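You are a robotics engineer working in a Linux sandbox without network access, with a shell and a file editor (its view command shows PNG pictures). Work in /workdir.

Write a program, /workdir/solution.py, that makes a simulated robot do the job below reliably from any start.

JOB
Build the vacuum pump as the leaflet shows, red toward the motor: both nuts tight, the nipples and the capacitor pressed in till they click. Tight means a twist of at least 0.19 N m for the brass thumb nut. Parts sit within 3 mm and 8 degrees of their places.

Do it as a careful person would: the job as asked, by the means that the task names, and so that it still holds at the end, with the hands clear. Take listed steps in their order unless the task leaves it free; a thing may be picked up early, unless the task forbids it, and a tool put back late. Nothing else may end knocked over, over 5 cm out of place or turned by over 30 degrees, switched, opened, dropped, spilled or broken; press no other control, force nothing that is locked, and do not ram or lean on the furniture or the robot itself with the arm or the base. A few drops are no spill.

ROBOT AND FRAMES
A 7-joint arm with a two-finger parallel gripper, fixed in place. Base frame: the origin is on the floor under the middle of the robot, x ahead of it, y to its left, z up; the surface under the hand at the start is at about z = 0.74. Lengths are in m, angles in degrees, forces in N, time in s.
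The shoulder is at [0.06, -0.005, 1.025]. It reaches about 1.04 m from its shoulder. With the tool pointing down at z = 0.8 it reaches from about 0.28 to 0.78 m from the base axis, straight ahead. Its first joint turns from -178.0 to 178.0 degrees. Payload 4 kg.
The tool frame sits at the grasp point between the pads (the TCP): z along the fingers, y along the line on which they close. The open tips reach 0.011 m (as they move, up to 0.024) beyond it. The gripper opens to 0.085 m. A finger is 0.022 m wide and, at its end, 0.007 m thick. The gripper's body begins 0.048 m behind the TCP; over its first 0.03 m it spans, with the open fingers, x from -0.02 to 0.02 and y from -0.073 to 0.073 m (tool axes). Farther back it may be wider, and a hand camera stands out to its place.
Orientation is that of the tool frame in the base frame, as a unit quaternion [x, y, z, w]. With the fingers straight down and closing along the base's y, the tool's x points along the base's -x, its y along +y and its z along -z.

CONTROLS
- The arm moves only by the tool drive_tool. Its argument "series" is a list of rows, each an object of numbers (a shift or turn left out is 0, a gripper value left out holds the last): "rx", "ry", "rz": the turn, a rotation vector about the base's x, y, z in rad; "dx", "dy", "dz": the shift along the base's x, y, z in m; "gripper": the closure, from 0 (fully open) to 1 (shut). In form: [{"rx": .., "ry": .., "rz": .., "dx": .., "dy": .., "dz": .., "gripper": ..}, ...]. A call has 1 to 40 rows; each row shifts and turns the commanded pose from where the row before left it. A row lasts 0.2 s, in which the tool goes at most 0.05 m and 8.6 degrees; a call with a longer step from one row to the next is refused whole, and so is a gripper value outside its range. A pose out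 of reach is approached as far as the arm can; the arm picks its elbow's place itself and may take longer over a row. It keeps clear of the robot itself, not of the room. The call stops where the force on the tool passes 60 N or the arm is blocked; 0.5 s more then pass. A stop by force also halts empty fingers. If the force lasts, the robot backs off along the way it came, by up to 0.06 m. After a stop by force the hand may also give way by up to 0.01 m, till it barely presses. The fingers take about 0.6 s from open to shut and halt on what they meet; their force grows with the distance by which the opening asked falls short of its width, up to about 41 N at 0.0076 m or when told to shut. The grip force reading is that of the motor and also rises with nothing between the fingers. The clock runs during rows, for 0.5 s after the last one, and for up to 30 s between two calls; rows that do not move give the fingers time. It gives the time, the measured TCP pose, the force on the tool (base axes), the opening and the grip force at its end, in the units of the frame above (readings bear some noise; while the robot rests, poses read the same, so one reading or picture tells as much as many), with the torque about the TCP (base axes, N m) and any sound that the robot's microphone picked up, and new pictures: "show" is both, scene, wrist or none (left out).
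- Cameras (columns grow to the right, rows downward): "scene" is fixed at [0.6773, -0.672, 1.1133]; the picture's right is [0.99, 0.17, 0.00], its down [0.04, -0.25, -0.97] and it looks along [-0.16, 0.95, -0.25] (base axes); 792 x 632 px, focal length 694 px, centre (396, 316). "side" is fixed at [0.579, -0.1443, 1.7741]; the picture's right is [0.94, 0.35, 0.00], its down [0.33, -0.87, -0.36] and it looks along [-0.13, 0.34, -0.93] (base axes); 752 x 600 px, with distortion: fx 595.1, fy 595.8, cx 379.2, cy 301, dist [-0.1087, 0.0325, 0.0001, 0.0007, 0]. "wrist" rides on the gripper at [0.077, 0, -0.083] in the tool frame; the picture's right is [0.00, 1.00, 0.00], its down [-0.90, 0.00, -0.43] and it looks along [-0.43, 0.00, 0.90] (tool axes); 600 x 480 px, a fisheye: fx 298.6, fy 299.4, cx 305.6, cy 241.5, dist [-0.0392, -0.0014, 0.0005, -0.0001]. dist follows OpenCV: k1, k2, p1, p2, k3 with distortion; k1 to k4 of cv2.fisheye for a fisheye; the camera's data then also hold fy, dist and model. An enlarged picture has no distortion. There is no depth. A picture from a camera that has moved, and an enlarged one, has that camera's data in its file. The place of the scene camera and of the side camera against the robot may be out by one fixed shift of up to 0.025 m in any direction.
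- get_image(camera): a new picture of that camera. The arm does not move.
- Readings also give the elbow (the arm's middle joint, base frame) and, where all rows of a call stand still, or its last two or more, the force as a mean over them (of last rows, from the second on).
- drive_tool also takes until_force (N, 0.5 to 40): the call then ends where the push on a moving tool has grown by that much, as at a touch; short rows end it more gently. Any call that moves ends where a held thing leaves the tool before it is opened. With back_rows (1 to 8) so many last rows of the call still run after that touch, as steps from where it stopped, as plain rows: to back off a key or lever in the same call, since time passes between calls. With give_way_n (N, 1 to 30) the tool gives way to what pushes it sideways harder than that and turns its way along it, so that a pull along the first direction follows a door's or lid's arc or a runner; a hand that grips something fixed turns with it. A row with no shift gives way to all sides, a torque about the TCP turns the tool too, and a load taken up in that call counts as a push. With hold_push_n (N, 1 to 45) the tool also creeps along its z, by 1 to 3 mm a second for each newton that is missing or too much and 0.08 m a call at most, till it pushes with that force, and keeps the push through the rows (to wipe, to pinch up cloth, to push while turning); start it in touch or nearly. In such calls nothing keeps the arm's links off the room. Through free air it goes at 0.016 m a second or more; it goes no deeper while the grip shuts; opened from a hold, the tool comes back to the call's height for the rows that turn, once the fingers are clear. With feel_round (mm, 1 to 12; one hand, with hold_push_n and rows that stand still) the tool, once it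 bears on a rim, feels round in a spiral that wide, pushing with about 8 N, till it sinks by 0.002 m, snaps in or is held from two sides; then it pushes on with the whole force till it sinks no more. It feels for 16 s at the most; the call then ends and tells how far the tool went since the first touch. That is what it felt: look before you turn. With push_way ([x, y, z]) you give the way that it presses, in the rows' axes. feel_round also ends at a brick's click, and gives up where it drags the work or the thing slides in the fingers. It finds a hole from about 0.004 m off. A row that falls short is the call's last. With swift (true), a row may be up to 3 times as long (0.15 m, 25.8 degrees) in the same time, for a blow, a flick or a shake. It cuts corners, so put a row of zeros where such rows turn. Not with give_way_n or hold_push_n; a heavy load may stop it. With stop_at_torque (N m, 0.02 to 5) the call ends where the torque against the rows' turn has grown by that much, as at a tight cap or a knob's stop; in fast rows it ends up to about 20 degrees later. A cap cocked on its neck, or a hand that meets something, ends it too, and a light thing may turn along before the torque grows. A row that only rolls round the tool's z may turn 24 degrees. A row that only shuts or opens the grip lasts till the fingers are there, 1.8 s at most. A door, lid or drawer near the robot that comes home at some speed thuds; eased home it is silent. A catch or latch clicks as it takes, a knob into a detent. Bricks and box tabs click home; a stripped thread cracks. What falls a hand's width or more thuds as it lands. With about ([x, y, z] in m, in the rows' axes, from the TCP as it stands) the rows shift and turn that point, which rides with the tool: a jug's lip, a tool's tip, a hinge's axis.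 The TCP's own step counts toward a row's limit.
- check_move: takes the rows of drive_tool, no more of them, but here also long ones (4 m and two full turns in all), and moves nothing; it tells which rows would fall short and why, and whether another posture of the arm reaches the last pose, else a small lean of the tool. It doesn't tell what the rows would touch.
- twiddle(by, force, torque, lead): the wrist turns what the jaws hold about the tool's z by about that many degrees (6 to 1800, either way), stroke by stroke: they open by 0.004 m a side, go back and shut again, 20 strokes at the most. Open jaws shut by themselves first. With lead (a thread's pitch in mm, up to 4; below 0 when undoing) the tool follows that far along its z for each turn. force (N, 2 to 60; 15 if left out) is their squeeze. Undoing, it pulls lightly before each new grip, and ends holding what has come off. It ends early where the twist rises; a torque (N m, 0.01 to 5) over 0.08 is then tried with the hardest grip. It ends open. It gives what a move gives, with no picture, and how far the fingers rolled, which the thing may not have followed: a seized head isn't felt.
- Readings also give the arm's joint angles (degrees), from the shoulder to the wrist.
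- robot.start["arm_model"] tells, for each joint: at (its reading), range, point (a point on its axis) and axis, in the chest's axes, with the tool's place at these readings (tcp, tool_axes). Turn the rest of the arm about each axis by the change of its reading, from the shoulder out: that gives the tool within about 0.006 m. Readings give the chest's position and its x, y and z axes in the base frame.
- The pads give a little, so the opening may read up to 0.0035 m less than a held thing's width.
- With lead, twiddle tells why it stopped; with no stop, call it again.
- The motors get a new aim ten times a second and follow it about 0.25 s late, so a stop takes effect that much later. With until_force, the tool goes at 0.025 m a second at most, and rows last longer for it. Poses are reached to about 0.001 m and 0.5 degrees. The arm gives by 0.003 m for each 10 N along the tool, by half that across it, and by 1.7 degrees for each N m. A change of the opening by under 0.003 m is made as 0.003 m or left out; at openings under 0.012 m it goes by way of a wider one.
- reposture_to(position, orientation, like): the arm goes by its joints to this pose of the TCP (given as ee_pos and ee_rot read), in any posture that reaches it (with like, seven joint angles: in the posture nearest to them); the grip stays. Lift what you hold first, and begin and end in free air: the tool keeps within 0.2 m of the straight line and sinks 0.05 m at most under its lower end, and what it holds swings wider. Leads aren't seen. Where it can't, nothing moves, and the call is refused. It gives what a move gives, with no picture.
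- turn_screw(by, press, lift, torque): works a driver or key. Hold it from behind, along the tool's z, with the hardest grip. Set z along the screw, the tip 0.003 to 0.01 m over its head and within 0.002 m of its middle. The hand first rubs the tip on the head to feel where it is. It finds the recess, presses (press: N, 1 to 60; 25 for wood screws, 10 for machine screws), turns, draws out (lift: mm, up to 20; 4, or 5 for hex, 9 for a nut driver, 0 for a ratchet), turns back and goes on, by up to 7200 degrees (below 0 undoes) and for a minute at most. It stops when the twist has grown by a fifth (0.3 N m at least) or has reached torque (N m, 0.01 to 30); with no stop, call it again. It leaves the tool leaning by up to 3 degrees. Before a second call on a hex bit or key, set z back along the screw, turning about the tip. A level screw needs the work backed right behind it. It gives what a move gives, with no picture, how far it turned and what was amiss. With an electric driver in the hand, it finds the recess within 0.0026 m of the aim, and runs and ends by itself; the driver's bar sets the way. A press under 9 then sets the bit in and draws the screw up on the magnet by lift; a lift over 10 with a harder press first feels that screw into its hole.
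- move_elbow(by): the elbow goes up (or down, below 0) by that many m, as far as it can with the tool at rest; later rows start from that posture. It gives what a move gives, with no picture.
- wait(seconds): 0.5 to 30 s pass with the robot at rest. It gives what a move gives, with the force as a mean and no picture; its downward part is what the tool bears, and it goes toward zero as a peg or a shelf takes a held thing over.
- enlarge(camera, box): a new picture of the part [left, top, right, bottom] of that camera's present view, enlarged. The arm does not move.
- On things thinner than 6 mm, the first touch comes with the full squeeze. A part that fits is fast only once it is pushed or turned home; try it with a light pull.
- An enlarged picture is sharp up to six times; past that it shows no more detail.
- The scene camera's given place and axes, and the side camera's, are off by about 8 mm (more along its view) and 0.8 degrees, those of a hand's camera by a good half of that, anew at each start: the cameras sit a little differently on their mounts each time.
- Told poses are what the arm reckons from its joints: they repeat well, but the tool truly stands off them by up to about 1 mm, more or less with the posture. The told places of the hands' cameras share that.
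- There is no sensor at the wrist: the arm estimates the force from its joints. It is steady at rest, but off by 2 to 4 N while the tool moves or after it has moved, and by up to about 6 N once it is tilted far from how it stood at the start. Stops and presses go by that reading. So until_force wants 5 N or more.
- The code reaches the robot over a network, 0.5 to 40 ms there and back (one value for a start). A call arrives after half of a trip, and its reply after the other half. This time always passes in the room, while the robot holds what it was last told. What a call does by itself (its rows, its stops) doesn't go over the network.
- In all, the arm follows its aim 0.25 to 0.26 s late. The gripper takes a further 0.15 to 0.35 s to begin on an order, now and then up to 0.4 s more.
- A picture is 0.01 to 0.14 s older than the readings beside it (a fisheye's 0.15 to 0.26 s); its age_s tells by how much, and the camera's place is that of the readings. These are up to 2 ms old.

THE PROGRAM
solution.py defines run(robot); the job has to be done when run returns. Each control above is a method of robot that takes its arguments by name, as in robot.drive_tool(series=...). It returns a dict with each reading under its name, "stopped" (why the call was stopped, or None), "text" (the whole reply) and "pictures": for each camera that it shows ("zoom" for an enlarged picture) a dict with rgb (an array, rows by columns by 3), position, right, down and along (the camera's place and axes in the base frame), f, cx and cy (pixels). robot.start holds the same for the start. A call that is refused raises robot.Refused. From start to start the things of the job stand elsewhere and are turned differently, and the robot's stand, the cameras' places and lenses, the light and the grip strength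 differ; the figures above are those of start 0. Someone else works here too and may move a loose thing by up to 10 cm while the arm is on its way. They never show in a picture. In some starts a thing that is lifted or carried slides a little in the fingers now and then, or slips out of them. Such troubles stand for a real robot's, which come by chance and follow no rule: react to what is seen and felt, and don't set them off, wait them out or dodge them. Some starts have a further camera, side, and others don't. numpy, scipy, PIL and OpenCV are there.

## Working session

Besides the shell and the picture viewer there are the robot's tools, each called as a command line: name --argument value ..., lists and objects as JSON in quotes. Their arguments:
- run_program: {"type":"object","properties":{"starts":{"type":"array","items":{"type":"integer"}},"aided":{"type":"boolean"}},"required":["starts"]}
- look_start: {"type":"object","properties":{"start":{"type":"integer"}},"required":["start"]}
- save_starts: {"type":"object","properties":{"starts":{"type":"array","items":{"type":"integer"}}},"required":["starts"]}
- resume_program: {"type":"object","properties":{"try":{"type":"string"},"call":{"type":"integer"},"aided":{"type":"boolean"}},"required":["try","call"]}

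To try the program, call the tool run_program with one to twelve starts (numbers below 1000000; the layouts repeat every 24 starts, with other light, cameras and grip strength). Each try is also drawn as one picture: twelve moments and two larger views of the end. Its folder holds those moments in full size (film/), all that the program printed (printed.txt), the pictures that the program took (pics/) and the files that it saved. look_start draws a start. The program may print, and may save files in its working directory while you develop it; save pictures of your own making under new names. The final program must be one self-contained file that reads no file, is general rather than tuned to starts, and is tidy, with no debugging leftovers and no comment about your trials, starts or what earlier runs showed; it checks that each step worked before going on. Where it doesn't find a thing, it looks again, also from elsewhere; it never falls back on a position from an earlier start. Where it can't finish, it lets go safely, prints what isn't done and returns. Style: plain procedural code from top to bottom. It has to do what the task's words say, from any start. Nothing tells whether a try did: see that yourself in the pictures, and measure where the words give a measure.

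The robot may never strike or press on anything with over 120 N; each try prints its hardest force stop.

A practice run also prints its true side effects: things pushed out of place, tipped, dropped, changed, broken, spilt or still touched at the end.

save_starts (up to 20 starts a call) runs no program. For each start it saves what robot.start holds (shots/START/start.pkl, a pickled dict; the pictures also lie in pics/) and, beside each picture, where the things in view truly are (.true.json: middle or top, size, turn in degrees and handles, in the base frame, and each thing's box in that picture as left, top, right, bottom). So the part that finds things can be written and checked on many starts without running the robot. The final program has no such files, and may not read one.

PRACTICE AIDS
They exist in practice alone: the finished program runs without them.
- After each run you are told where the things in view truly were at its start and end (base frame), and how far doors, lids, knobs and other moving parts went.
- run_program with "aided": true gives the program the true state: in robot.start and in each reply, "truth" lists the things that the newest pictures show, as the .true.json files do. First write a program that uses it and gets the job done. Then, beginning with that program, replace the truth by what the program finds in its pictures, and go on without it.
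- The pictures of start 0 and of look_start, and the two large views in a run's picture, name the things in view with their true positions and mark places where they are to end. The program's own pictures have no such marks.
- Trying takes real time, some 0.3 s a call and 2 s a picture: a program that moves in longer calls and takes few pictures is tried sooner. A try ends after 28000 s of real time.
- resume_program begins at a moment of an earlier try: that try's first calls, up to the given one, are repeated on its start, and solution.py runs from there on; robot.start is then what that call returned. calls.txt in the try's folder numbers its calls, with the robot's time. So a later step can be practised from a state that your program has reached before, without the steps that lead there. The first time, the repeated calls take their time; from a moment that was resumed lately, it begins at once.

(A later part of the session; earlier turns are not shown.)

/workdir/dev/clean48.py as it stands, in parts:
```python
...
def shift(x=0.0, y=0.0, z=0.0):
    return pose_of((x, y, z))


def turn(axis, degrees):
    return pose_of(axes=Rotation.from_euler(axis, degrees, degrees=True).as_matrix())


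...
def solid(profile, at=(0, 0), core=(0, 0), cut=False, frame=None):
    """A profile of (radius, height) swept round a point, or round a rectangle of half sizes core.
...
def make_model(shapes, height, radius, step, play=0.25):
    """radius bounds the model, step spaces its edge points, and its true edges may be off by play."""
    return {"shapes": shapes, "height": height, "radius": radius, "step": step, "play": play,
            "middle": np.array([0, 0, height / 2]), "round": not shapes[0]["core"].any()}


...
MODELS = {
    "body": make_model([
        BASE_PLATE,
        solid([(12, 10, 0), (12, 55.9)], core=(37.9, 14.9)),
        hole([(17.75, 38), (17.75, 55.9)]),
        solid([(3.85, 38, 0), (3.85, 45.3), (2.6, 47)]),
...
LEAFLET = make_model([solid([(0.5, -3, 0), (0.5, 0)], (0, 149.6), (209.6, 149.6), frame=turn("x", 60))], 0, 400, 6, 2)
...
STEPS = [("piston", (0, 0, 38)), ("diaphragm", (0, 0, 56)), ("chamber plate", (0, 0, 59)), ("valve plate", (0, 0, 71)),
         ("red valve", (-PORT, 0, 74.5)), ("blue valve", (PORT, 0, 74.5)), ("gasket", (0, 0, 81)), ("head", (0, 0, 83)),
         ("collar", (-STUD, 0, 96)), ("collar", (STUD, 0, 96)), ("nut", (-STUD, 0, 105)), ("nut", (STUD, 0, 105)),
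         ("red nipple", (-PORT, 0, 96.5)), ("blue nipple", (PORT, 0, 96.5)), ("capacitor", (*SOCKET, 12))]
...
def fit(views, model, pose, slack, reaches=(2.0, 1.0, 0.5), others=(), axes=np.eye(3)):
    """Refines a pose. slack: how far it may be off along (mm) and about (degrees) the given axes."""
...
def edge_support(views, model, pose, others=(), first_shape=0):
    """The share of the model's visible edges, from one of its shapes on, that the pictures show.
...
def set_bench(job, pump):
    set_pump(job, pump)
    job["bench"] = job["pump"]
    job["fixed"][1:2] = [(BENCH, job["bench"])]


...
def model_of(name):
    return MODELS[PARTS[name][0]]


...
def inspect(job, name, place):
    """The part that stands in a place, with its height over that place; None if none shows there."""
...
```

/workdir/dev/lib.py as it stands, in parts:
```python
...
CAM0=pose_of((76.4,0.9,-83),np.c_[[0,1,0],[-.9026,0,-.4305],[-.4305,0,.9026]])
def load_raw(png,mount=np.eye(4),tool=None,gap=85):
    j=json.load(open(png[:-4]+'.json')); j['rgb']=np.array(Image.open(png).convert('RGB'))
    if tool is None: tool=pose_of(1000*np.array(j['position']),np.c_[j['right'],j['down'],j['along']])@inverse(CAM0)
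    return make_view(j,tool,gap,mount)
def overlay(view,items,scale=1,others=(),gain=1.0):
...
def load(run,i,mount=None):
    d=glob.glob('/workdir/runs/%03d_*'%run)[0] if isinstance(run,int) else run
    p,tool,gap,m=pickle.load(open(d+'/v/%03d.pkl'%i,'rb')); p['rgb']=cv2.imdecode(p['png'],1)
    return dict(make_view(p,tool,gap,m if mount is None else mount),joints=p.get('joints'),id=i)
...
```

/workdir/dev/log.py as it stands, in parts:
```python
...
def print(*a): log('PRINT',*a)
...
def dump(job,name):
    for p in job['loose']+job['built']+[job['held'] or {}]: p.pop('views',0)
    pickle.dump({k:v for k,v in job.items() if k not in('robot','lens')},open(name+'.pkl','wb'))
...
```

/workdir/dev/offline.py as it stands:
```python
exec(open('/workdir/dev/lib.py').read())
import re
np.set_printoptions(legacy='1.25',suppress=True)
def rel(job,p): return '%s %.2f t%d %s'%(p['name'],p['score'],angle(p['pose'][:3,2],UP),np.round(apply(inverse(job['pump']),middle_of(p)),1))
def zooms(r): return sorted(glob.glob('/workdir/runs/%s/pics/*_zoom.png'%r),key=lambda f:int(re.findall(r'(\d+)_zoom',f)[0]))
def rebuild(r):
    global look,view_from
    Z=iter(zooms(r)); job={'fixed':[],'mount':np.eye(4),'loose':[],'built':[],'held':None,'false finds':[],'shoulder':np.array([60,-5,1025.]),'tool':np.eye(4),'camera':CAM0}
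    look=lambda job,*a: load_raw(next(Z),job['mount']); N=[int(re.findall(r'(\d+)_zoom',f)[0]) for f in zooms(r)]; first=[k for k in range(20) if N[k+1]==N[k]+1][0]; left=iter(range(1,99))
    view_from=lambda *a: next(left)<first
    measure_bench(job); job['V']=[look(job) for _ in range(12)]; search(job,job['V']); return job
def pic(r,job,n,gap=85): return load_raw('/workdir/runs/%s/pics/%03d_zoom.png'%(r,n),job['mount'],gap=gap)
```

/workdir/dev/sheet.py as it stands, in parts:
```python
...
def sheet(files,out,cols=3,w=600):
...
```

View /tmp/w/a.png

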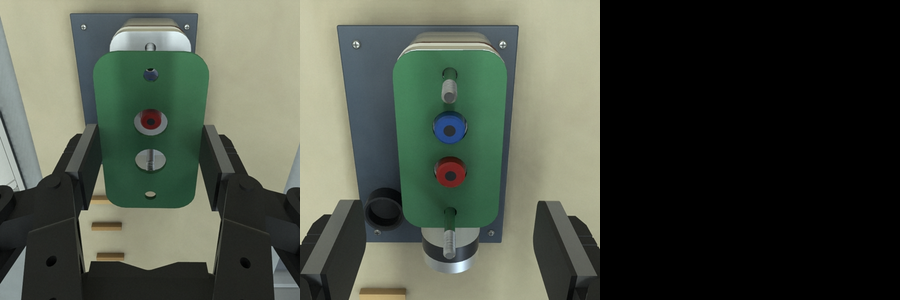

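run_program --starts '[424,425,426,427,428,429,430,431,432,433,434,435]'

```text
start 424: the program ran to its end; ended at 1639 s after 857 calls; force stops 0; side effects: none; picture: runs/049_start424/film.png
truly, at the start (base frame, m): piston middle [0.443, 0.222, 0.759], turned -128.0 degrees; diaphragm middle [0.531, 0.372, 0.762], turned -126.0 degrees; chamber plate middle [0.293, 0.38, 0.756], turned -91.0 degrees; valve plate middle [0.325, 0.243, 0.755], turned -45.0 degrees; red valve middle [0.414, 0.189, 0.757], turned 101.0 degrees; blue valve middle [0.462, 0.137, 0.757], turned 45.0 degrees; pump gasket middle [0.489, 0.336, 0.759], turned -43.0 degrees; pump head middle [0.769, 0.021, 0.76], turned -157.0 degrees; steel collar middle [0.669, 0.27, 0.754], turned -109.0 degrees; steel collar middle [0.677, -0.132, 0.754], turned 60.0 degrees; brass thumb nut middle [0.411, 0.052, 0.752], turned -7.0 degrees; brass thumb nut middle [0.704, -0.079, 0.757], turned 50.0 degrees; red hose nipple middle [0.74, -0.137, 0.758], turned 124.0 degrees; blue hose nipple middle [0.747, -0.186, 0.758], turned 86.0 degrees; motor capacitor middle [0.636, -0.103, 0.762], turned 15.0 degrees
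truly, at the end (base frame, m): piston middle [0.601, 0.136, 0.797], turned 157.0 degrees; diaphragm middle [0.6, 0.137, 0.813], turned -45.0 degrees; chamber plate middle [0.601, 0.136, 0.815], turned 135.0 degrees; valve plate middle [0.601, 0.136, 0.826], turned -45.0 degrees; red valve middle [0.592, 0.145, 0.832], turned 19.0 degrees; blue valve middle [0.61, 0.127, 0.832], turned -26.0 degrees; pump gasket middle [0.6, 0.137, 0.832], turned -45.0 degrees; pump head middle [0.6, 0.137, 0.844], turned -45.0 degrees; steel collar middle [0.573, 0.164, 0.851], turned -168.0 degrees; steel collar middle [0.628, 0.109, 0.851], turned 20.0 degrees; brass thumb nut middle [0.628, 0.109, 0.862], turned -11.0 degrees; brass thumb nut middle [0.573, 0.164, 0.862], turned -73.0 degrees; red hose nipple middle [0.591, 0.146, 0.863], turned -80.0 degrees; blue hose nipple middle [0.609, 0.128, 0.863], turned -151.0 degrees; motor capacitor middle [0.578, 0.233, 0.784], turned -79.0 degrees; pump body middle [0.586, 0.172, 0.809], turned -45.0 degrees
valve plate: it slipped out of the fingers
red valve: it is no longer where it was
nut: it does not get tight
nut: it does not get tight
red nipple: it slipped out of the fingers
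red nipple: it slipped out of the fingers
The pump is built.

start 425: the program ran to its end; ended at 1321 s after 685 calls; force stops 0; side effects: none; picture: runs/049_start425/film.png
truly, at the start (base frame, m): piston middle [0.397, 0.227, 0.759], turned 82.0 degrees; diaphragm middle [0.315, 0.356, 0.757], turned 163.0 degrees; chamber plate middle [0.378, 0.579, 0.754], turned -61.0 degrees; valve plate middle [0.208, 0.475, 0.755], turned -122.0 degrees; red valve middle [0.432, 0.172, 0.757], turned -13.0 degrees; blue valve middle [0.279, 0.261, 0.757], turned 141.0 degrees; pump gasket middle [0.385, 0.444, 0.759], turned -45.0 degrees; pump head middle [0.664, 0.172, 0.76], turned -45.0 degrees; steel collar middle [0.554, 0.33, 0.754], turned 156.0 degrees; steel collar middle [0.689, -0.024, 0.754], turned -105.0 degrees; brass thumb nut middle [0.523, 0.148, 0.757], turned -83.0 degrees; brass thumb nut middle [0.7, 0.038, 0.757], turned 61.0 degrees; red hose nipple middle [0.647, 0.051, 0.758], turned 8.0 degrees; blue hose nipple middle [0.542, -0.008, 0.758], turned 102.0 degrees; motor capacitor middle [0.617, 0.076, 0.762], turned 52.0 degrees; pump body middle [0.48, 0.278, 0.809], turned -45.0 degrees
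truly, at the end (base frame, m): piston middle [0.494, 0.243, 0.797], turned 10.0 degrees; diaphragm middle [0.495, 0.243, 0.813], turned 135.0 degrees; chamber plate middle [0.495, 0.243, 0.815], turned 135.0 degrees; valve plate middle [0.495, 0.243, 0.826], turned 135.0 degrees; red valve middle [0.487, 0.252, 0.832], turned -103.0 degrees; pump gasket middle [0.495, 0.242, 0.832], turned 134.0 degrees; pump head middle [0.495, 0.243, 0.844], turned -45.0 degrees; steel collar middle [0.467, 0.27, 0.851], turned 80.0 degrees; steel collar middle [0.522, 0.214, 0.851], turned -159.0 degrees; brass thumb nut middle [0.467, 0.27, 0.862], turned -132.0 degrees; brass thumb nut middle [0.522, 0.215, 0.862], turned -51.0 degrees; red hose nipple middle [0.486, 0.251, 0.863], turned -108.0 degrees; blue hose nipple middle [0.504, 0.234, 0.863], turned -162.0 degrees; motor capacitor middle [0.472, 0.339, 0.785], turned -65.0 degrees; pump body middle [0.48, 0.278, 0.809], turned -45.0 degrees; vacuum pump board middle [0.455, 0.253, 0.749], turned -45.0 degrees
piston: the fingers did not get round it
diaphragm: it slipped out of the fingers
The pump is built.

start 426: the program ran to its end; ended at 1338 s after 703 calls; force stops 0; side effects: none; picture: runs/049_start426/film.png
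truly, at the start (base frame, m): piston middle [0.394, 0.22, 0.759], turned -153.0 degrees; diaphragm middle [0.443, 0.528, 0.763], turned 132.0 degrees; chamber plate middle [0.192, 0.47, 0.756], turned 46.0 degrees; valve plate middle [0.273, 0.245, 0.75], turned 129.0 degrees; red valve middle [0.418, 0.268, 0.757], turned 69.0 degrees; blue valve middle [0.32, 0.349, 0.757], turned 57.0 degrees; pump gasket middle [0.42, 0.479, 0.759], turned -45.0 degrees; pump head middle [0.612, -0.038, 0.76], turned 179.0 degrees; steel collar middle [0.56, 0.181, 0.754], turned -98.0 degrees; steel collar middle [0.677, 0.145, 0.754], turned -47.0 degrees; brass thumb nut middle [0.59, 0.109, 0.757], turned -29.0 degrees; brass thumb nut middle [0.717, 0.218, 0.757], turned -70.0 degrees; red hose nipple middle [0.793, 0.184, 0.758], turned -21.0 degrees; blue hose nipple middle [0.785, 0.113, 0.758], turned 144.0 degrees; motor capacitor middle [0.737, 0.024, 0.763], turned 78.0 degrees; pump body middle [0.515, 0.313, 0.809], turned -45.0 degrees
truly, at the end (base frame, m): piston middle [0.53, 0.278, 0.797], turned 132.0 degrees; diaphragm middle [0.53, 0.278, 0.813], turned -45.0 degrees; chamber plate middle [0.53, 0.278, 0.815], turned -45.0 degrees; valve plate middle [0.529, 0.277, 0.826], turned -45.0 degrees; red valve middle [0.521, 0.286, 0.832], turned -22.0 degrees; blue valve middle [0.538, 0.268, 0.832], turned -49.0 degrees; pump gasket middle [0.53, 0.278, 0.832], turned 134.0 degrees; pump head middle [0.53, 0.278, 0.844], turned -45.0 degrees; steel collar middle [0.503, 0.305, 0.851], turned 157.0 degrees; steel collar middle [0.558, 0.25, 0.851], turned -112.0 degrees; brass thumb nut middle [0.502, 0.306, 0.862], turned -123.0 degrees; brass thumb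 nut middle [0.557, 0.25, 0.862], turned 175.0 degrees; red hose nipple middle [0.522, 0.287, 0.863], turned -113.0 degrees; blue hose nipple middle [0.539, 0.269, 0.863], turned -125.0 degrees; motor capacitor middle [0.507, 0.374, 0.784], turned -17.0 degrees; pump body middle [0.516, 0.313, 0.809], turned -45.0 degrees
The pump is built.

start 427: the program ran to its end; ended at 1262 s after 669 calls; force stops 0; side effects: none; picture: runs/049_start427/film.png
truly, at the start (base frame, m): piston middle [0.367, 0.306, 0.759], turned -45.0 degrees; diaphragm middle [0.344, 0.588, 0.757], turned -144.0 degrees; chamber plate middle [0.233, 0.301, 0.756], turned 67.0 degrees; valve plate middle [0.467, 0.098, 0.755], turned -10.0 degrees; red valve middle [0.36, 0.245, 0.757], turned 165.0 degrees; blue valve middle [0.402, 0.238, 0.757], turned 154.0 degrees; pump gasket middle [0.42, 0.409, 0.759], turned -45.0 degrees; pump head middle [0.607, 0.018, 0.76], turned 45.0 degrees; steel collar middle [0.356, 0.124, 0.754], turned -29.0 degrees; steel collar middle [0.568, -0.066, 0.754], turned -78.0 degrees; brass thumb nut middle [0.673, 0.25, 0.757], turned -113.0 degrees; brass thumb nut middle [0.687, -0.05, 0.757], turned -177.0 degrees; red hose nipple middle [0.602, -0.108, 0.758], turned 98.0 degrees; blue hose nipple middle [0.748, 0.092, 0.758], turned 57.0 degrees; motor capacitor middle [0.674, 0.097, 0.762], turned -152.0 degrees; pump body middle [0.515, 0.243, 0.809], turned -45.0 degrees
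truly, at the end (base frame, m): piston middle [0.53, 0.207, 0.797], turned -135.0 degrees; diaphragm middle [0.53, 0.208, 0.813], turned 135.0 degrees; chamber plate middle [0.53, 0.207, 0.815], turned -45.0 degrees; valve plate middle [0.531, 0.207, 0.826], turned -45.0 degrees; red valve middle [0.522, 0.215, 0.832], turned 78.0 degrees; blue valve middle [0.539, 0.197, 0.832], turned 74.0 degrees; pump gasket middle [0.53, 0.208, 0.832], turned 135.0 degrees; pump head middle [0.531, 0.207, 0.844], turned -45.0 degrees; steel collar middle [0.503, 0.235, 0.851], turned -104.0 degrees; steel collar middle [0.557, 0.179, 0.851], turned -113.0 degrees; brass thumb nut middle [0.502, 0.235, 0.862], turned 119.0 degrees; brass thumb nut middle [0.557, 0.179, 0.862], turned 73.0 degrees; red hose nipple middle [0.522, 0.216, 0.863], turned -163.0 degrees; blue hose nipple middle [0.539, 0.198, 0.863], turned -119.0 degrees; motor capacitor middle [0.508, 0.303, 0.784], turned -79.0 degrees; pump body middle [0.516, 0.242, 0.809], turned -45.0 degrees
head: the fingers did not get round it
The pump is built.

start 428: the program ran to its end; ended at 1280 s after 674 calls; force stops 0; side effects: none; picture: runs/049_start428/film.png
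truly, at the start (base frame, m): piston middle [0.455, 0.238, 0.759], turned 26.0 degrees; diaphragm middle [0.409, 0.551, 0.764], turned 7.0 degrees; chamber plate middle [0.255, 0.592, 0.756], turned 39.0 degrees; valve plate middle [0.266, 0.301, 0.755], turned -26.0 degrees; red valve middle [0.38, 0.3, 0.757], turned 62.0 degrees; blue valve middle [0.399, 0.389, 0.757], turned -168.0 degrees; pump gasket middle [0.42, 0.479, 0.759], turned -45.0 degrees; pump head middle [0.727, 0.232, 0.76], turned 53.0 degrees; steel collar middle [0.807, 0.04, 0.754], turned 45.0 degrees; steel collar middle [0.656, -0.042, 0.754], turned -7.0 degrees; brass thumb nut middle [0.538, 0.45, 0.757], turned 35.0 degrees; brass thumb nut middle [0.613, 0.091, 0.757], turned 69.0 degrees; red hose nipple middle [0.796, 0.123, 0.758], turned 54.0 degrees; blue hose nipple middle [0.668, 0.083, 0.758], turned -64.0 degrees; motor capacitor middle [0.595, -0.001, 0.762], turned 149.0 degrees; pump body middle [0.515, 0.313, 0.809], turned -45.0 degrees
truly, at the end (base frame, m): piston middle [0.53, 0.278, 0.797], turned -49.0 degrees; diaphragm middle [0.529, 0.279, 0.813], turned -45.0 degrees; chamber plate middle [0.529, 0.278, 0.815], turned -45.0 degrees; valve plate middle [0.53, 0.278, 0.826], turned -45.0 degrees; red valve middle [0.522, 0.287, 0.832], turned -26.0 degrees; blue valve middle [0.539, 0.269, 0.832], turned 120.0 degrees; pump gasket middle [0.53, 0.278, 0.832], turned 135.0 degrees; pump head middle [0.53, 0.278, 0.844], turned -45.0 degrees; steel collar middle [0.557, 0.251, 0.851], turned 22.0 degrees; steel collar middle [0.503, 0.306, 0.851], turned -43.0 degrees; brass thumb nut middle [0.557, 0.25, 0.862], turned -112.0 degrees; brass thumb nut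 middle [0.502, 0.306, 0.862], turned -51.0 degrees; red hose nipple middle [0.521, 0.287, 0.863], turned -130.0 degrees; blue hose nipple middle [0.539, 0.269, 0.863], turned -147.0 degrees; motor capacitor middle [0.507, 0.374, 0.784], turned -96.0 degrees; pump body middle [0.516, 0.313, 0.809], turned -45.0 degrees
collar: it is no longer where it was
collar: it slipped out of the fingers
The pump is built.

start 429: the program ran to its end; ended at 1246 s after 624 calls; force stops 0; side effects: none; picture: runs/049_start429/film.png
truly, at the start (base frame, m): piston middle [0.332, 0.412, 0.759], turned -45.0 degrees; diaphragm middle [0.324, 0.502, 0.764], turned -136.0 degrees; chamber plate middle [0.162, 0.524, 0.756], turned -111.0 degrees; valve plate middle [0.242, 0.378, 0.755], turned 98.0 degrees; red valve middle [0.354, 0.38, 0.757], turned -56.0 degrees; blue valve middle [0.321, 0.314, 0.757], turned 77.0 degrees; pump gasket middle [0.385, 0.515, 0.759], turned -46.0 degrees; pump head middle [0.561, 0.1, 0.76], turned -107.0 degrees; steel collar middle [0.573, -0.02, 0.754], turned 138.0 degrees; steel collar middle [0.73, 0.157, 0.754], turned 139.0 degrees; brass thumb nut middle [0.531, 0.449, 0.757], turned 69.0 degrees; brass thumb nut middle [0.664, 0.161, 0.757], turned -77.0 degrees; red hose nipple middle [0.61, 0.027, 0.758], turned 110.0 degrees; blue hose nipple middle [0.759, 0.22, 0.758], turned 109.0 degrees; motor capacitor middle [0.625, -0.025, 0.762], turned 21.0 degrees; pump body middle [0.48, 0.349, 0.809], turned -45.0 degrees
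truly, at the end (base frame, m): piston middle [0.494, 0.313, 0.797], turned -152.0 degrees; diaphragm middle [0.495, 0.313, 0.813], turned 135.0 degrees; chamber plate middle [0.494, 0.313, 0.815], turned 135.0 degrees; valve plate middle [0.494, 0.312, 0.826], turned -45.0 degrees; red valve middle [0.486, 0.321, 0.832], turned -116.0 degrees; blue valve middle [0.504, 0.304, 0.832], turned -13.0 degrees; pump gasket middle [0.494, 0.312, 0.832], turned 135.0 degrees; pump head middle [0.494, 0.314, 0.844], turned -45.0 degrees; steel collar middle [0.522, 0.285, 0.851], turned 93.0 degrees; steel collar middle [0.466, 0.341, 0.851], turned 78.0 degrees; brass thumb nut middle [0.467, 0.341, 0.862], turned -70.0 degrees; brass thumb nut middle [0.522, 0.285, 0.862], turned 165.0 degrees; red hose nipple middle [0.485, 0.323, 0.863], turned 170.0 degrees; blue hose nipple middle [0.503, 0.305, 0.863], turned -125.0 degrees; motor capacitor middle [0.472, 0.409, 0.784], turned -81.0 degrees; pump body middle [0.48, 0.348, 0.809], turned -45.0 degrees
piston: the fingers did not get round it
The pump is built.

start 430: the program ran to its end; ended at 1205 s after 631 calls; force stops 0; side effects: none; picture: runs/049_start430/film.png
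truly, at the start (base frame, m): piston middle [0.422, 0.173, 0.759], turned -71.0 degrees; diaphragm middle [0.352, 0.563, 0.757], turned 76.0 degrees; chamber plate middle [0.317, 0.26, 0.756], turned 46.0 degrees; valve plate middle [0.199, 0.311, 0.755], turned 80.0 degrees; red valve middle [0.46, 0.139, 0.757], turned 91.0 degrees; blue valve middle [0.351, 0.208, 0.757], turned 179.0 degrees; pump gasket middle [0.455, 0.373, 0.759], turned -45.0 degrees; pump head middle [0.71, -0.102, 0.76], turned -133.0 degrees; steel collar middle [0.811, -0.071, 0.754], turned 138.0 degrees; steel collar middle [0.631, -0.132, 0.754], turned -129.0 degrees; brass thumb nut middle [0.387, 0.101, 0.757], turned 59.0 degrees; brass thumb nut middle [0.66, -0.028, 0.757], turned 81.0 degrees; red hose nipple middle [0.786, 0.003, 0.758], turned 52.0 degrees; blue hose nipple middle [0.831, 0.083, 0.758], turned -54.0 degrees; motor capacitor middle [0.741, -0.013, 0.762], turned -133.0 degrees; pump body middle [0.551, 0.207, 0.809], turned -45.0 degrees
truly, at the end (base frame, m): piston middle [0.565, 0.172, 0.797], turned -147.0 degrees; diaphragm middle [0.566, 0.172, 0.813], turned -45.0 degrees; chamber plate middle [0.566, 0.172, 0.815], turned -45.0 degrees; valve plate middle [0.566, 0.171, 0.826], turned -45.0 degrees; red valve middle [0.557, 0.18, 0.832], turned 29.0 degrees; pump gasket middle [0.566, 0.172, 0.832], turned -45.0 degrees; pump head middle [0.565, 0.172, 0.844], turned -45.0 degrees; steel collar middle [0.593, 0.144, 0.851], turned 94.0 degrees; steel collar middle [0.538, 0.199, 0.851], turned -158.0 degrees; brass thumb nut middle [0.593, 0.144, 0.862], turned -61.0 degrees; brass thumb nut middle [0.538, 0.199, 0.862], turned -27.0 degrees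; red hose nipple middle [0.556, 0.181, 0.863], turned -143.0 degrees; blue hose nipple middle [0.574, 0.163, 0.863], turned -156.0 degrees; motor capacitor middle [0.543, 0.268, 0.784], turned -67.0 degrees; pump body middle [0.551, 0.207, 0.809], turned -45.0 degrees; vacuum pump board middle [0.526, 0.182, 0.749], turned -45.0 degrees
truly, parts that move: door lever turns from 0 (shut) to 40 (open) degrees: -0 at the start, -0 to -0 on the way, -0 at the end
The pump is built.

start 431: the program ran to its end; ended at 1418 s after 746 calls; force stops 0; side effects: none; picture: runs/049_start431/film.png
truly, at the start (base frame, m): piston middle [0.507, 0.347, 0.759], turned 88.0 degrees; diaphragm middle [0.361, 0.599, 0.755], turned 140.0 degrees; chamber plate middle [0.292, 0.411, 0.756], turned -175.0 degrees; valve plate middle [0.395, 0.349, 0.755], turned 26.0 degrees; red valve middle [0.528, 0.193, 0.757], turned 70.0 degrees; blue valve middle [0.482, 0.298, 0.757], turned -2.0 degrees; pump gasket middle [0.526, 0.444, 0.759], turned -45.0 degrees; pump head middle [0.853, 0.175, 0.76], turned -37.0 degrees; steel collar middle [0.594, 0.177, 0.754], turned 97.0 degrees; steel collar middle [0.839, 0.003, 0.754], turned 6.0 degrees; brass thumb nut middle [0.624, -0.018, 0.752], turned 1.0 degrees; brass thumb nut middle [0.721, 0.059, 0.757], turned -123.0 degrees; red hose nipple middle [0.722, -0.009, 0.758], turned 139.0 degrees; blue hose nipple middle [0.758, 0.04, 0.758], turned 119.0 degrees; motor capacitor middle [0.782, 0.13, 0.762], turned 98.0 degrees
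truly, at the end (base frame, m): piston middle [0.636, 0.243, 0.797], turned 23.0 degrees; diaphragm middle [0.637, 0.243, 0.813], turned -45.0 degrees; chamber plate middle [0.637, 0.243, 0.815], turned 135.0 degrees; valve plate middle [0.637, 0.243, 0.826], turned -45.0 degrees; red valve middle [0.628, 0.251, 0.832], turned -6.0 degrees; blue valve middle [0.646, 0.234, 0.832], turned -89.0 degrees; pump gasket middle [0.637, 0.243, 0.832], turned -45.0 degrees; pump head middle [0.637, 0.243, 0.844], turned -45.0 degrees; steel collar middle [0.608, 0.27, 0.851], turned 35.0 degrees; steel collar middle [0.663, 0.215, 0.851], turned -53.0 degrees; brass thumb nut middle [0.664, 0.215, 0.862], turned -138.0 degrees; brass thumb nut middle [0.608, 0.27, 0.862], turned 149.0 degrees; red hose nipple middle [0.628, 0.252, 0.863], turned 80.0 degrees; blue hose nipple middle [0.645, 0.234, 0.863], turned -111.0 degrees; motor capacitor middle [0.614, 0.339, 0.784], turned -169.0 degrees; pump body middle [0.622, 0.278, 0.809], turned -45.0 degrees
blue valve: the fingers did not get round it
The pump is built.

start 432: the program ran to its end; ended at 1252 s after 641 calls; force stops 0; side effects: none; picture: runs/049_start432/film.png
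truly, at the start (base frame, m): piston middle [0.405, 0.227, 0.759], turned -62.0 degrees; diaphragm middle [0.409, 0.583, 0.759], turned -138.0 degrees; chamber plate middle [0.289, 0.462, 0.756], turned -45.0 degrees; valve plate middle [0.216, 0.416, 0.755], turned 116.0 degrees; red valve middle [0.432, 0.192, 0.757], turned 124.0 degrees; blue valve middle [0.479, 0.215, 0.757], turned 78.0 degrees; pump gasket middle [0.455, 0.444, 0.759], turned -45.0 degrees; pump head middle [0.692, 0.111, 0.76], turned 9.0 degrees; steel collar middle [0.898, 0.065, 0.754], turned -12.0 degrees; steel collar middle [0.641, -0.004, 0.754], turned -72.0 degrees; brass thumb nut middle [0.719, 0.285, 0.757], turned -157.0 degrees; brass thumb nut middle [0.791, 0.015, 0.757], turned 111.0 degrees; red hose nipple middle [0.581, -0.003, 0.758], turned 46.0 degrees; blue hose nipple middle [0.706, 0.013, 0.758], turned -42.0 degrees; motor capacitor middle [0.743, -0.039, 0.762], turned 70.0 degrees; pump body middle [0.551, 0.278, 0.809], turned -45.0 degrees
truly, at the end (base frame, m): piston middle [0.565, 0.243, 0.797], turned -137.0 degrees; diaphragm middle [0.566, 0.243, 0.813], turned 135.0 degrees; chamber plate middle [0.565, 0.243, 0.815], turned 134.0 degrees; valve plate middle [0.566, 0.242, 0.826], turned -45.0 degrees; red valve middle [0.557, 0.251, 0.832], turned 49.0 degrees; blue valve middle [0.575, 0.233, 0.832], turned 3.0 degrees; pump gasket middle [0.565, 0.242, 0.832], turned 135.0 degrees; pump head middle [0.566, 0.242, 0.844], turned -45.0 degrees; steel collar middle [0.593, 0.214, 0.851], turned -13.0 degrees; steel collar middle [0.537, 0.271, 0.851], turned -112.0 degrees; brass thumb nut middle [0.538, 0.27, 0.862], turned 93.0 degrees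; brass thumb nut middle [0.593, 0.215, 0.862], turned 10.0 degrees; red hose nipple middle [0.557, 0.251, 0.863], turned -114.0 degrees; blue hose nipple middle [0.574, 0.233, 0.863], turned -97.0 degrees; motor capacitor middle [0.543, 0.339, 0.784], turned -9.0 degrees; pump body middle [0.551, 0.278, 0.809], turned -45.0 degrees
The pump is built.

start 433: the program ran to its end; ended at 1529 s after 758 calls; force stops 0; side effects: none; picture: runs/049_start433/film.png
truly, at the start (base frame, m): piston middle [0.331, 0.208, 0.759], turned 121.0 degrees; diaphragm middle [0.324, 0.434, 0.763], turned 139.0 degrees; chamber plate middle [0.095, 0.516, 0.756], turned -82.0 degrees; valve plate middle [0.421, 0.153, 0.755], turned 41.0 degrees; red valve middle [0.404, 0.235, 0.757], turned -122.0 degrees; blue valve middle [0.314, 0.324, 0.757], turned -88.0 degrees; pump gasket middle [0.349, 0.48, 0.759], turned -45.0 degrees; pump head middle [0.629, 0.207, 0.76], turned -45.0 degrees; steel collar middle [0.641, -0.08, 0.744], turned -82.0 degrees; steel collar middle [0.61, 0.144, 0.754], turned 0.0 degrees; brass thumb nut middle [0.437, 0.074, 0.757], turned 71.0 degrees; brass thumb nut middle [0.545, 0.104, 0.757], turned 75.0 degrees; red hose nipple middle [0.716, 0.101, 0.758], turned -123.0 degrees; blue hose nipple middle [0.487, -0.002, 0.758], turned -50.0 degrees; motor capacitor middle [0.763, 0.131, 0.763], turned -160.0 degrees; pump body middle [0.445, 0.313, 0.809], turned -45.0 degrees
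truly, at the end (base frame, m): piston middle [0.459, 0.278, 0.797], turned 31.0 degrees; diaphragm middle [0.46, 0.277, 0.813], turned -45.0 degrees; chamber plate middle [0.46, 0.278, 0.815], turned 135.0 degrees; valve plate middle [0.459, 0.277, 0.826], turned -45.0 degrees; red valve middle [0.451, 0.286, 0.832], turned 160.0 degrees; blue valve middle [0.468, 0.269, 0.832], turned -178.0 degrees; pump gasket middle [0.459, 0.278, 0.832], turned 135.0 degrees; pump head middle [0.46, 0.278, 0.844], turned -45.0 degrees; steel collar middle [0.487, 0.251, 0.851], turned -90.0 degrees; steel collar middle [0.432, 0.306, 0.851], turned -67.0 degrees; brass thumb nut middle [0.487, 0.25, 0.862], turned -25.0 degrees; brass thumb nut middle [0.432, 0.306, 0.862], turned -39.0 degrees; red hose nipple middle [0.451, 0.287, 0.863], turned -148.0 degrees; blue hose nipple middle [0.469, 0.269, 0.863], turned -149.0 degrees; motor capacitor middle [0.437, 0.374, 0.784], turned -13.0 degrees; pump body middle [0.445, 0.313, 0.809], turned -45.0 degrees
red nipple: it slipped out of the fingers
The pump is built.

start 434: the program ran to its end; ended at 2055 s after 946 calls; force stops 19, the hardest at 84 N; side effects: pump nut0 is still touched; picture: runs/049_start434/film.png
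truly, at the start (base frame, m): piston middle [0.423, 0.414, 0.759], turned 131.0 degrees; diaphragm middle [0.221, 0.491, 0.757], turned 178.0 degrees; chamber plate middle [0.449, 0.662, 0.753], turned -112.0 degrees; valve plate middle [0.26, 0.363, 0.755], turned -50.0 degrees; red valve middle [0.421, 0.31, 0.757], turned -123.0 degrees; blue valve middle [0.499, 0.26, 0.757], turned 80.0 degrees; pump gasket middle [0.455, 0.515, 0.759], turned -45.0 degrees; pump head middle [0.757, 0.178, 0.76], turned 140.0 degrees; steel collar middle [0.85, 0.106, 0.754], turned 53.0 degrees; steel collar middle [0.728, 0.083, 0.754], turned -174.0 degrees; brass thumb nut middle [0.567, 0.037, 0.749], turned 75.0 degrees; brass thumb nut middle [0.875, 0.167, 0.757], turned -85.0 degrees; red hose nipple middle [0.687, 0.17, 0.758], turned 61.0 degrees; blue hose nipple middle [0.661, 0.08, 0.758], turned 57.0 degrees; motor capacitor middle [0.787, 0.069, 0.763], turned 133.0 degrees
truly, at the end (base frame, m): piston middle [0.455, 0.238, 1.027], turned -60.0 degrees; diaphragm middle [0.452, 0.237, 1.043], turned 36.0 degrees; chamber plate middle [0.452, 0.236, 1.045], turned 36.0 degrees; valve plate middle [0.45, 0.235, 1.055], turned 36.0 degrees; red valve middle [0.459, 0.241, 1.064], turned 26.0 degrees; blue valve middle [0.44, 0.227, 1.059], turned -100.0 degrees; pump gasket middle [0.45, 0.235, 1.062], turned 36.0 degrees; pump head middle [0.448, 0.233, 1.073], turned -144.0 degrees; steel collar middle [0.415, 0.21, 1.072], turned -91.0 degrees; steel collar middle [0.478, 0.255, 1.087], turned 43.0 degrees; brass thumb nut middle [0.475, 0.254, 1.098], turned -148.0 degrees; brass thumb nut middle [0.414, 0.209, 1.084], turned 49.0 degrees; red hose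 nipple middle [0.687, 0.169, 0.758], turned 61.0 degrees; blue hose nipple middle [0.662, 0.08, 0.758], turned 57.0 degrees; motor capacitor middle [0.788, 0.069, 0.763], turned 133.0 degrees; pump body middle [0.489, 0.245, 1.046], turned -144.0 degrees
diaphragm: it is no longer where it was
nut: it slipped out of the fingers
nut: it has left its place
nut: it is nowhere to be seen
nut: it is nowhere to be seen
nut: it is nowhere to be seen
nut: it is nowhere to be seen
nut: it slipped out of the fingers
nut: it slipped out of the fingers
nut: the pump does not show where it stood
nut: the arm did not get there
nut: the arm did not get there
nut: the arm did not get there
Stopped: the nut could not be fitted.
Clearing the hand: the arm did not get there
Clearing the hand: the arm did not get there
Clearing the hand: the arm did not get there
Not done: nut, red nipple, blue nipple, capacitor

start 435: the program ran to its end; ended at 1292 s after 641 calls; force stops 0; side effects: none; picture: runs/049_start435/film.png
truly, at the start (base frame, m): piston middle [0.378, 0.299, 0.759], turned 56.0 degrees; diaphragm middle [0.386, 0.494, 0.763], turned -159.0 degrees; chamber plate middle [0.32, 0.6, 0.756], turned 79.0 degrees; valve plate middle [0.272, 0.427, 0.755], turned 126.0 degrees; red valve middle [0.416, 0.14, 0.757], turned 179.0 degrees; blue valve middle [0.397, 0.215, 0.757], turned 40.0 degrees; pump gasket middle [0.42, 0.409, 0.759], turned -45.0 degrees; pump head middle [0.583, 0.01, 0.76], turned 10.0 degrees; steel collar middle [0.45, 0.001, 0.744], turned -143.0 degrees; steel collar middle [0.59, -0.091, 0.754], turned 4.0 degrees; brass thumb nut middle [0.511, 0.09, 0.757], turned -3.0 degrees; brass thumb nut middle [0.651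, -0.129, 0.757], turned -62.0 degrees; red hose nipple middle [0.664, -0.072, 0.758], turned 133.0 degrees; blue hose nipple middle [0.715, -0.058, 0.758], turned 122.0 degrees; motor capacitor middle [0.835, 0.058, 0.763], turned -179.0 degrees; pump body middle [0.515, 0.243, 0.809], turned -45.0 degrees
truly, at the end (base frame, m): piston middle [0.53, 0.207, 0.797], turned -36.0 degrees; diaphragm middle [0.53, 0.207, 0.813], turned 135.0 degrees; chamber plate middle [0.53, 0.207, 0.815], turned -45.0 degrees; valve plate middle [0.53, 0.207, 0.826], turned -45.0 degrees; red valve middle [0.522, 0.215, 0.832], turned 104.0 degrees; blue valve middle [0.539, 0.198, 0.832], turned -37.0 degrees; pump gasket middle [0.53, 0.207, 0.832], turned 135.0 degrees; pump head middle [0.53, 0.207, 0.844], turned -45.0 degrees; steel collar middle [0.503, 0.235, 0.851], turned 142.0 degrees; steel collar middle [0.557, 0.18, 0.851], turned -24.0 degrees; brass thumb nut middle [0.503, 0.235, 0.862], turned -121.0 degrees; brass thumb nut middle [0.558, 0.179, 0.862], turned -168.0 degrees; red hose nipple middle [0.521, 0.216, 0.863], turned -108.0 degrees; blue hose nipple middle [0.539, 0.198, 0.863], turned 169.0 degrees; motor capacitor middle [0.508, 0.303, 0.784], turned -102.0 degrees; pump body middle [0.516, 0.242, 0.809], turned -45.0 degrees
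truly, parts that move: door lever turns from 0 (shut) to 40 (open) degrees: -0 at the start, -0 to -0 on the way, -0 at the end
The pump is built.
```

```bash
cd /workdir; python3 - <<'EOF'
import re
for r in ('049_start434','049_start424'):
    L=[l.split() for l in open('/workdir/runs/%s/calls.txt'%r)]
    z=0; out=[]
    for l in L:
        if l[3]=='enlarge': z+=1
        if l[3]=='twiddle': out.append('%s@%s z%d'%(l[0],l[1],z))
    print(r,out,z)
EOF
ls runs/049_start434/pics | tail -2; head -3 runs/049_start434/calls.txt; grep -v -E "^[0-9]+ [0-9.]+ s [a-z_]+$" runs/049_start434/calls.txt | head
```

```text
049_start434 ['418@639.2 z109', '419@711.2 z109', '420@777.5 z109', '421@788.7 z109', '482@926.9 z123', '483@970.1 z123', '484@1000.0 z123', '485@1021.0 z123', '486@1059.2 z123'] 252
049_start424 ['474@720.5 z126', '475@780.1 z126', '476@849.7 z126', '488@874.7 z128', '588@1067.7 z155', '589@1138.3 z155', '590@1181.6 z155', '601@1220.0 z157'] 212
932_zoom.json
932_zoom.png
1 8.9 s reposture_to
2 9.9 s wait
3 9.9 s enlarge
```

View /workdir/runs/049_start434/film.png

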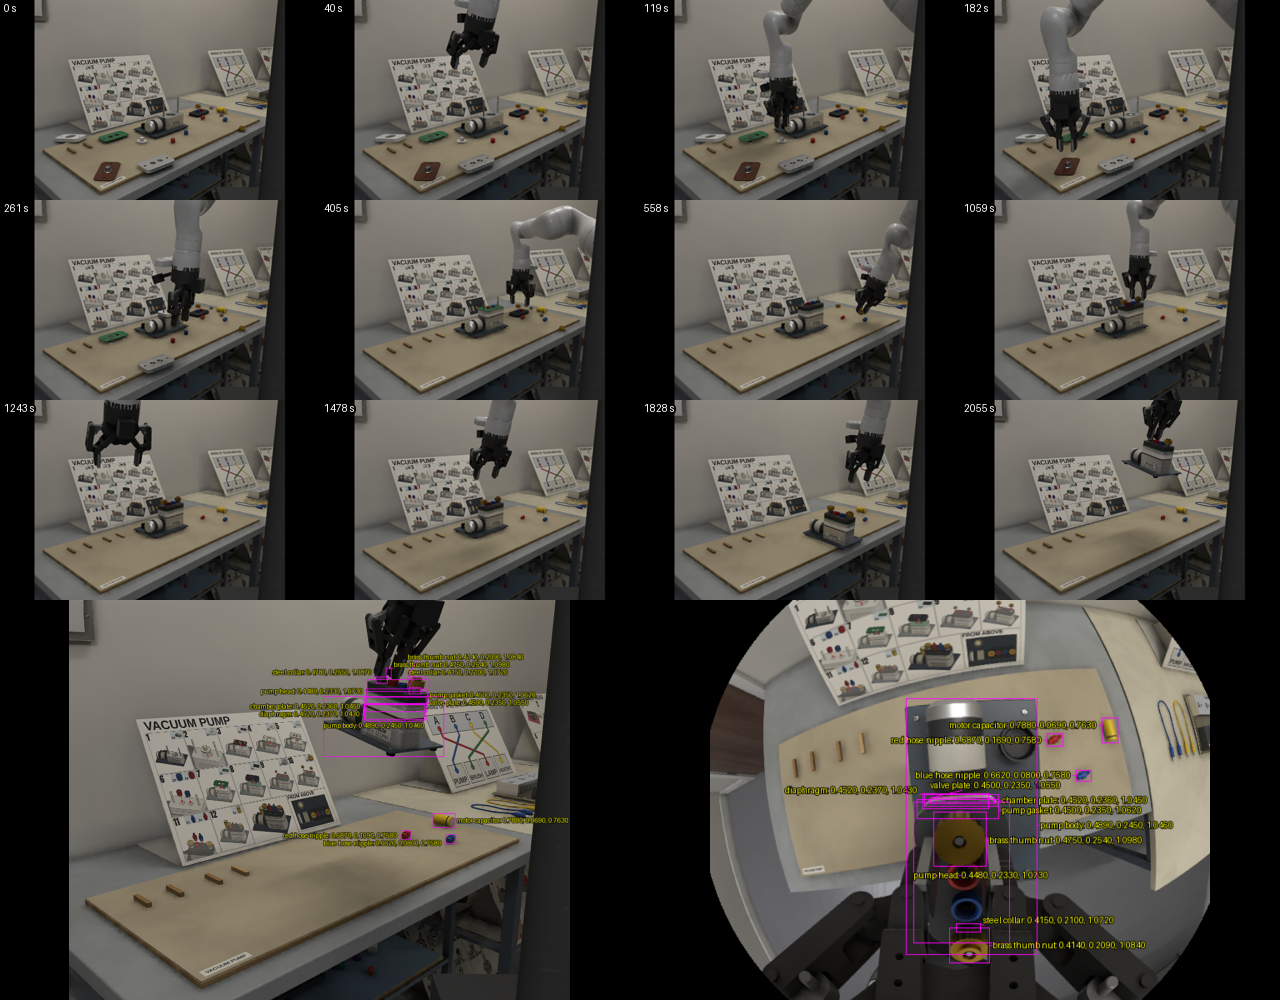

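```bash
cd /workdir && cat > /tmp/w/n1.py <<'EOF'
exec(open('/workdir/dev/offline.py').read())
log=lambda *a:print(*[np.round(x,2) if isinstance(x,(float,np.floating,np.ndarray)) else x for x in a]); NOTE=[]
note=lambda *a:NOTE.append(a)
def job_for(r,n):
    f='/tmp/w/job_%s.pkl'%r
    global search
    if not os.path.exists(f):
        s=search; search=lambda *a:None; job=rebuild(r); search=s; pickle.dump((job['pump'],job['mount'],job['fixed'][2][1]),open(f,'wb'))
    pump,mount,leaf=pickle.load(open(f,'rb'))
    job={'fixed':[],'mount':mount,'loose':[],'held':None,'false finds':[],'shoulder':np.array([60,-5,1025.]),'camera':CAM0,'clicked':False}
    set_bench(job,pump); job['fixed'].append((LEAFLET,leaf))
    job['built']=[{'name':a,'model':model_of(a),'pose':pump@shift(*p)} for a,p in STEPS[:n]]; return job
def insp(r,n,z,gap):
    global look,travel
    job=job_for(r,n); Z=zooms(r); V=[load_raw(Z[k],job['mount'],gap=gap) for k in (z,z+1)]; it=iter(V)
    look=lambda *a:next(it); travel=lambda *a:None; job['tool']=V[0]['tool']; job['gap']=gap
    return inspect(job,*STEPS[n]),V,job
if __name__=='__main__':
    A=[]
    for r,n,z,gap in [('049_start434',10,109,36),('049_start434',11,121,32.5),('049_start434',11,123,36),('049_start434',11,125,60)]:
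        p,V,job=insp(r,n,z,gap); A.append(overlay(V[0],[(MODELS['nut'],NOTE[-1][3])]))
    sheet(A,'/tmp/w/a.png',2,480)
EOF
python3 /tmp/w/n1.py
```

```text
   pump [0.83, 0.73, 0.35] [ 0.18 -0.08  0.43 -0.11 -0.05 -0.03]
   inspect 0.89 0.89 [ 0.11  0.07  0.27 -0.01 -0.05 -0.  ]
   pump [0.83, 0.75, 0.48] [ 0.1  -0.09  0.44 -0.08  0.01  0.05]
   inspect 0.79 0.79 [-0.06  0.16  2.15  0.08 -0.08 -0.  ]
   pump [0.9, 0.81, 0.38] [ 0.47  0.07  0.42 -0.08  0.02  0.01]
   inspect 0.36 0.36 [ 0.12  0.08 -1.58  0.21 -0.04 -0.  ]
   pump [0.87, 0.76, 0.43] [ 0.16  0.15  0.34 -0.1  -0.02 -0.04]
   inspect 0.36 0.36 [-0.01  0.08  6.2   0.42 -0.16 -0.  ]
```

View /tmp/w/a.png

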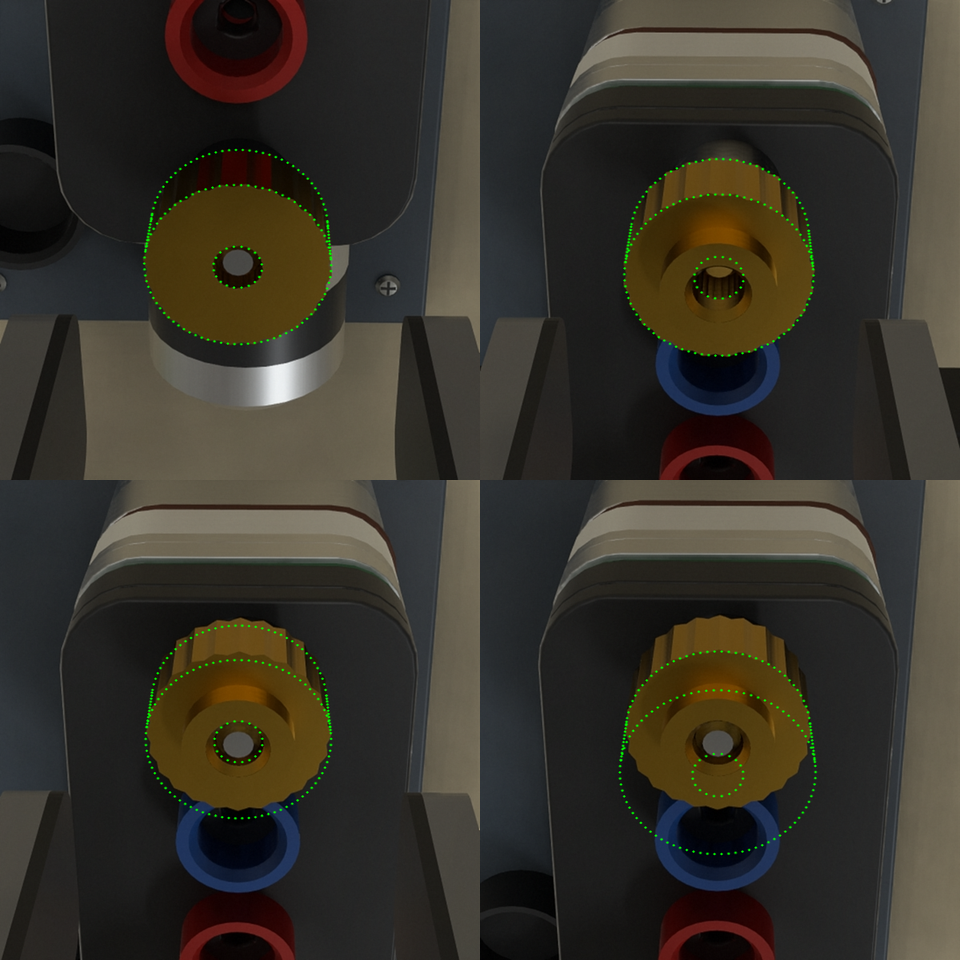

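```bash
cd /workdir && cat > /tmp/w/n2.py <<'EOF'
__name__='x'; exec(open('/tmp/w/n1.py').read())
r='049_start434'; log=lambda *a:None
p,V,job=insp(r,11,121,32.5); P=[(V[0],NOTE[-1][3]@shift(z=18)@turn('x',180))]
Z=zooms(r)
for z,g in((123,36),(125,60)):
    v=load_raw(Z[z],job['mount'],gap=g); P.append((v,fit([v],MODELS['nut'],job['pump']@shift(39,0,119)@turn('x',180),(1,1,.3,.1,.1,1),(2,1,.5))))
for rad in np.arange(3,8.7,.2):
    m=make_model([solid([(rad,0),(rad,1,0)])],14,14,.9,.15)
    print(round(rad,1),[round(edge_support([v],m,q),2) for v,q in P],end=' | ')
sheet([np.array(Image.open(Z[k]).convert('RGB')) for k in range(111,121)],'/tmp/w/a.png',5,260)
EOF
python3 /tmp/w/n2.py
```

```text
3.0 [0.04, 0.08, 0.08] | 3.2 [0.0, 0.04, 0.11] | 3.4 [0.07, 0.02, 0.07] | 3.6 [0.06, 0.11, 0.08] | 3.8 [0.06, 0.15, 0.13] | 4.0 [0.19, 0.17, 0.19] | 4.2 [0.76, 0.8, 0.78] | 4.4 [0.77, 0.78, 0.76] | 4.6 [0.04, 0.02, 0.02] | 4.8 [0.0, 0.0, 0.0] | 5.0 [0.02, 0.01, 0.02] | 5.2 [0.03, 0.02, 0.01] | 5.4 [0.02, 0.02, 0.01] | 5.6 [0.03, 0.03, 0.02] | 5.8 [0.02, 0.02, 0.02] | 6.0 [0.01, 0.01, 0.02] | 6.2 [0.01, 0.02, 0.01] | 6.4 [0.02, 0.02, 0.02] | 6.6 [0.03, 0.02, 0.02] | 6.8 [0.02, 0.03, 0.01] | 7.0 [0.01, 0.01, 0.02] | 7.2 [0.0, 0.01, 0.01] | 7.4 [0.32, 0.42, 0.41] | 7.6 [0.47, 0.48, 0.45] | 7.8 [0.06, 0.05, 0.04] | 8.0 [0.03, 0.05, 0.04] | 8.2 [0.03, 0.03, 0.04] | 8.4 [0.01, 0.04, 0.03] | 8.6 [0.03, 0.04, 0.01] | 
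```

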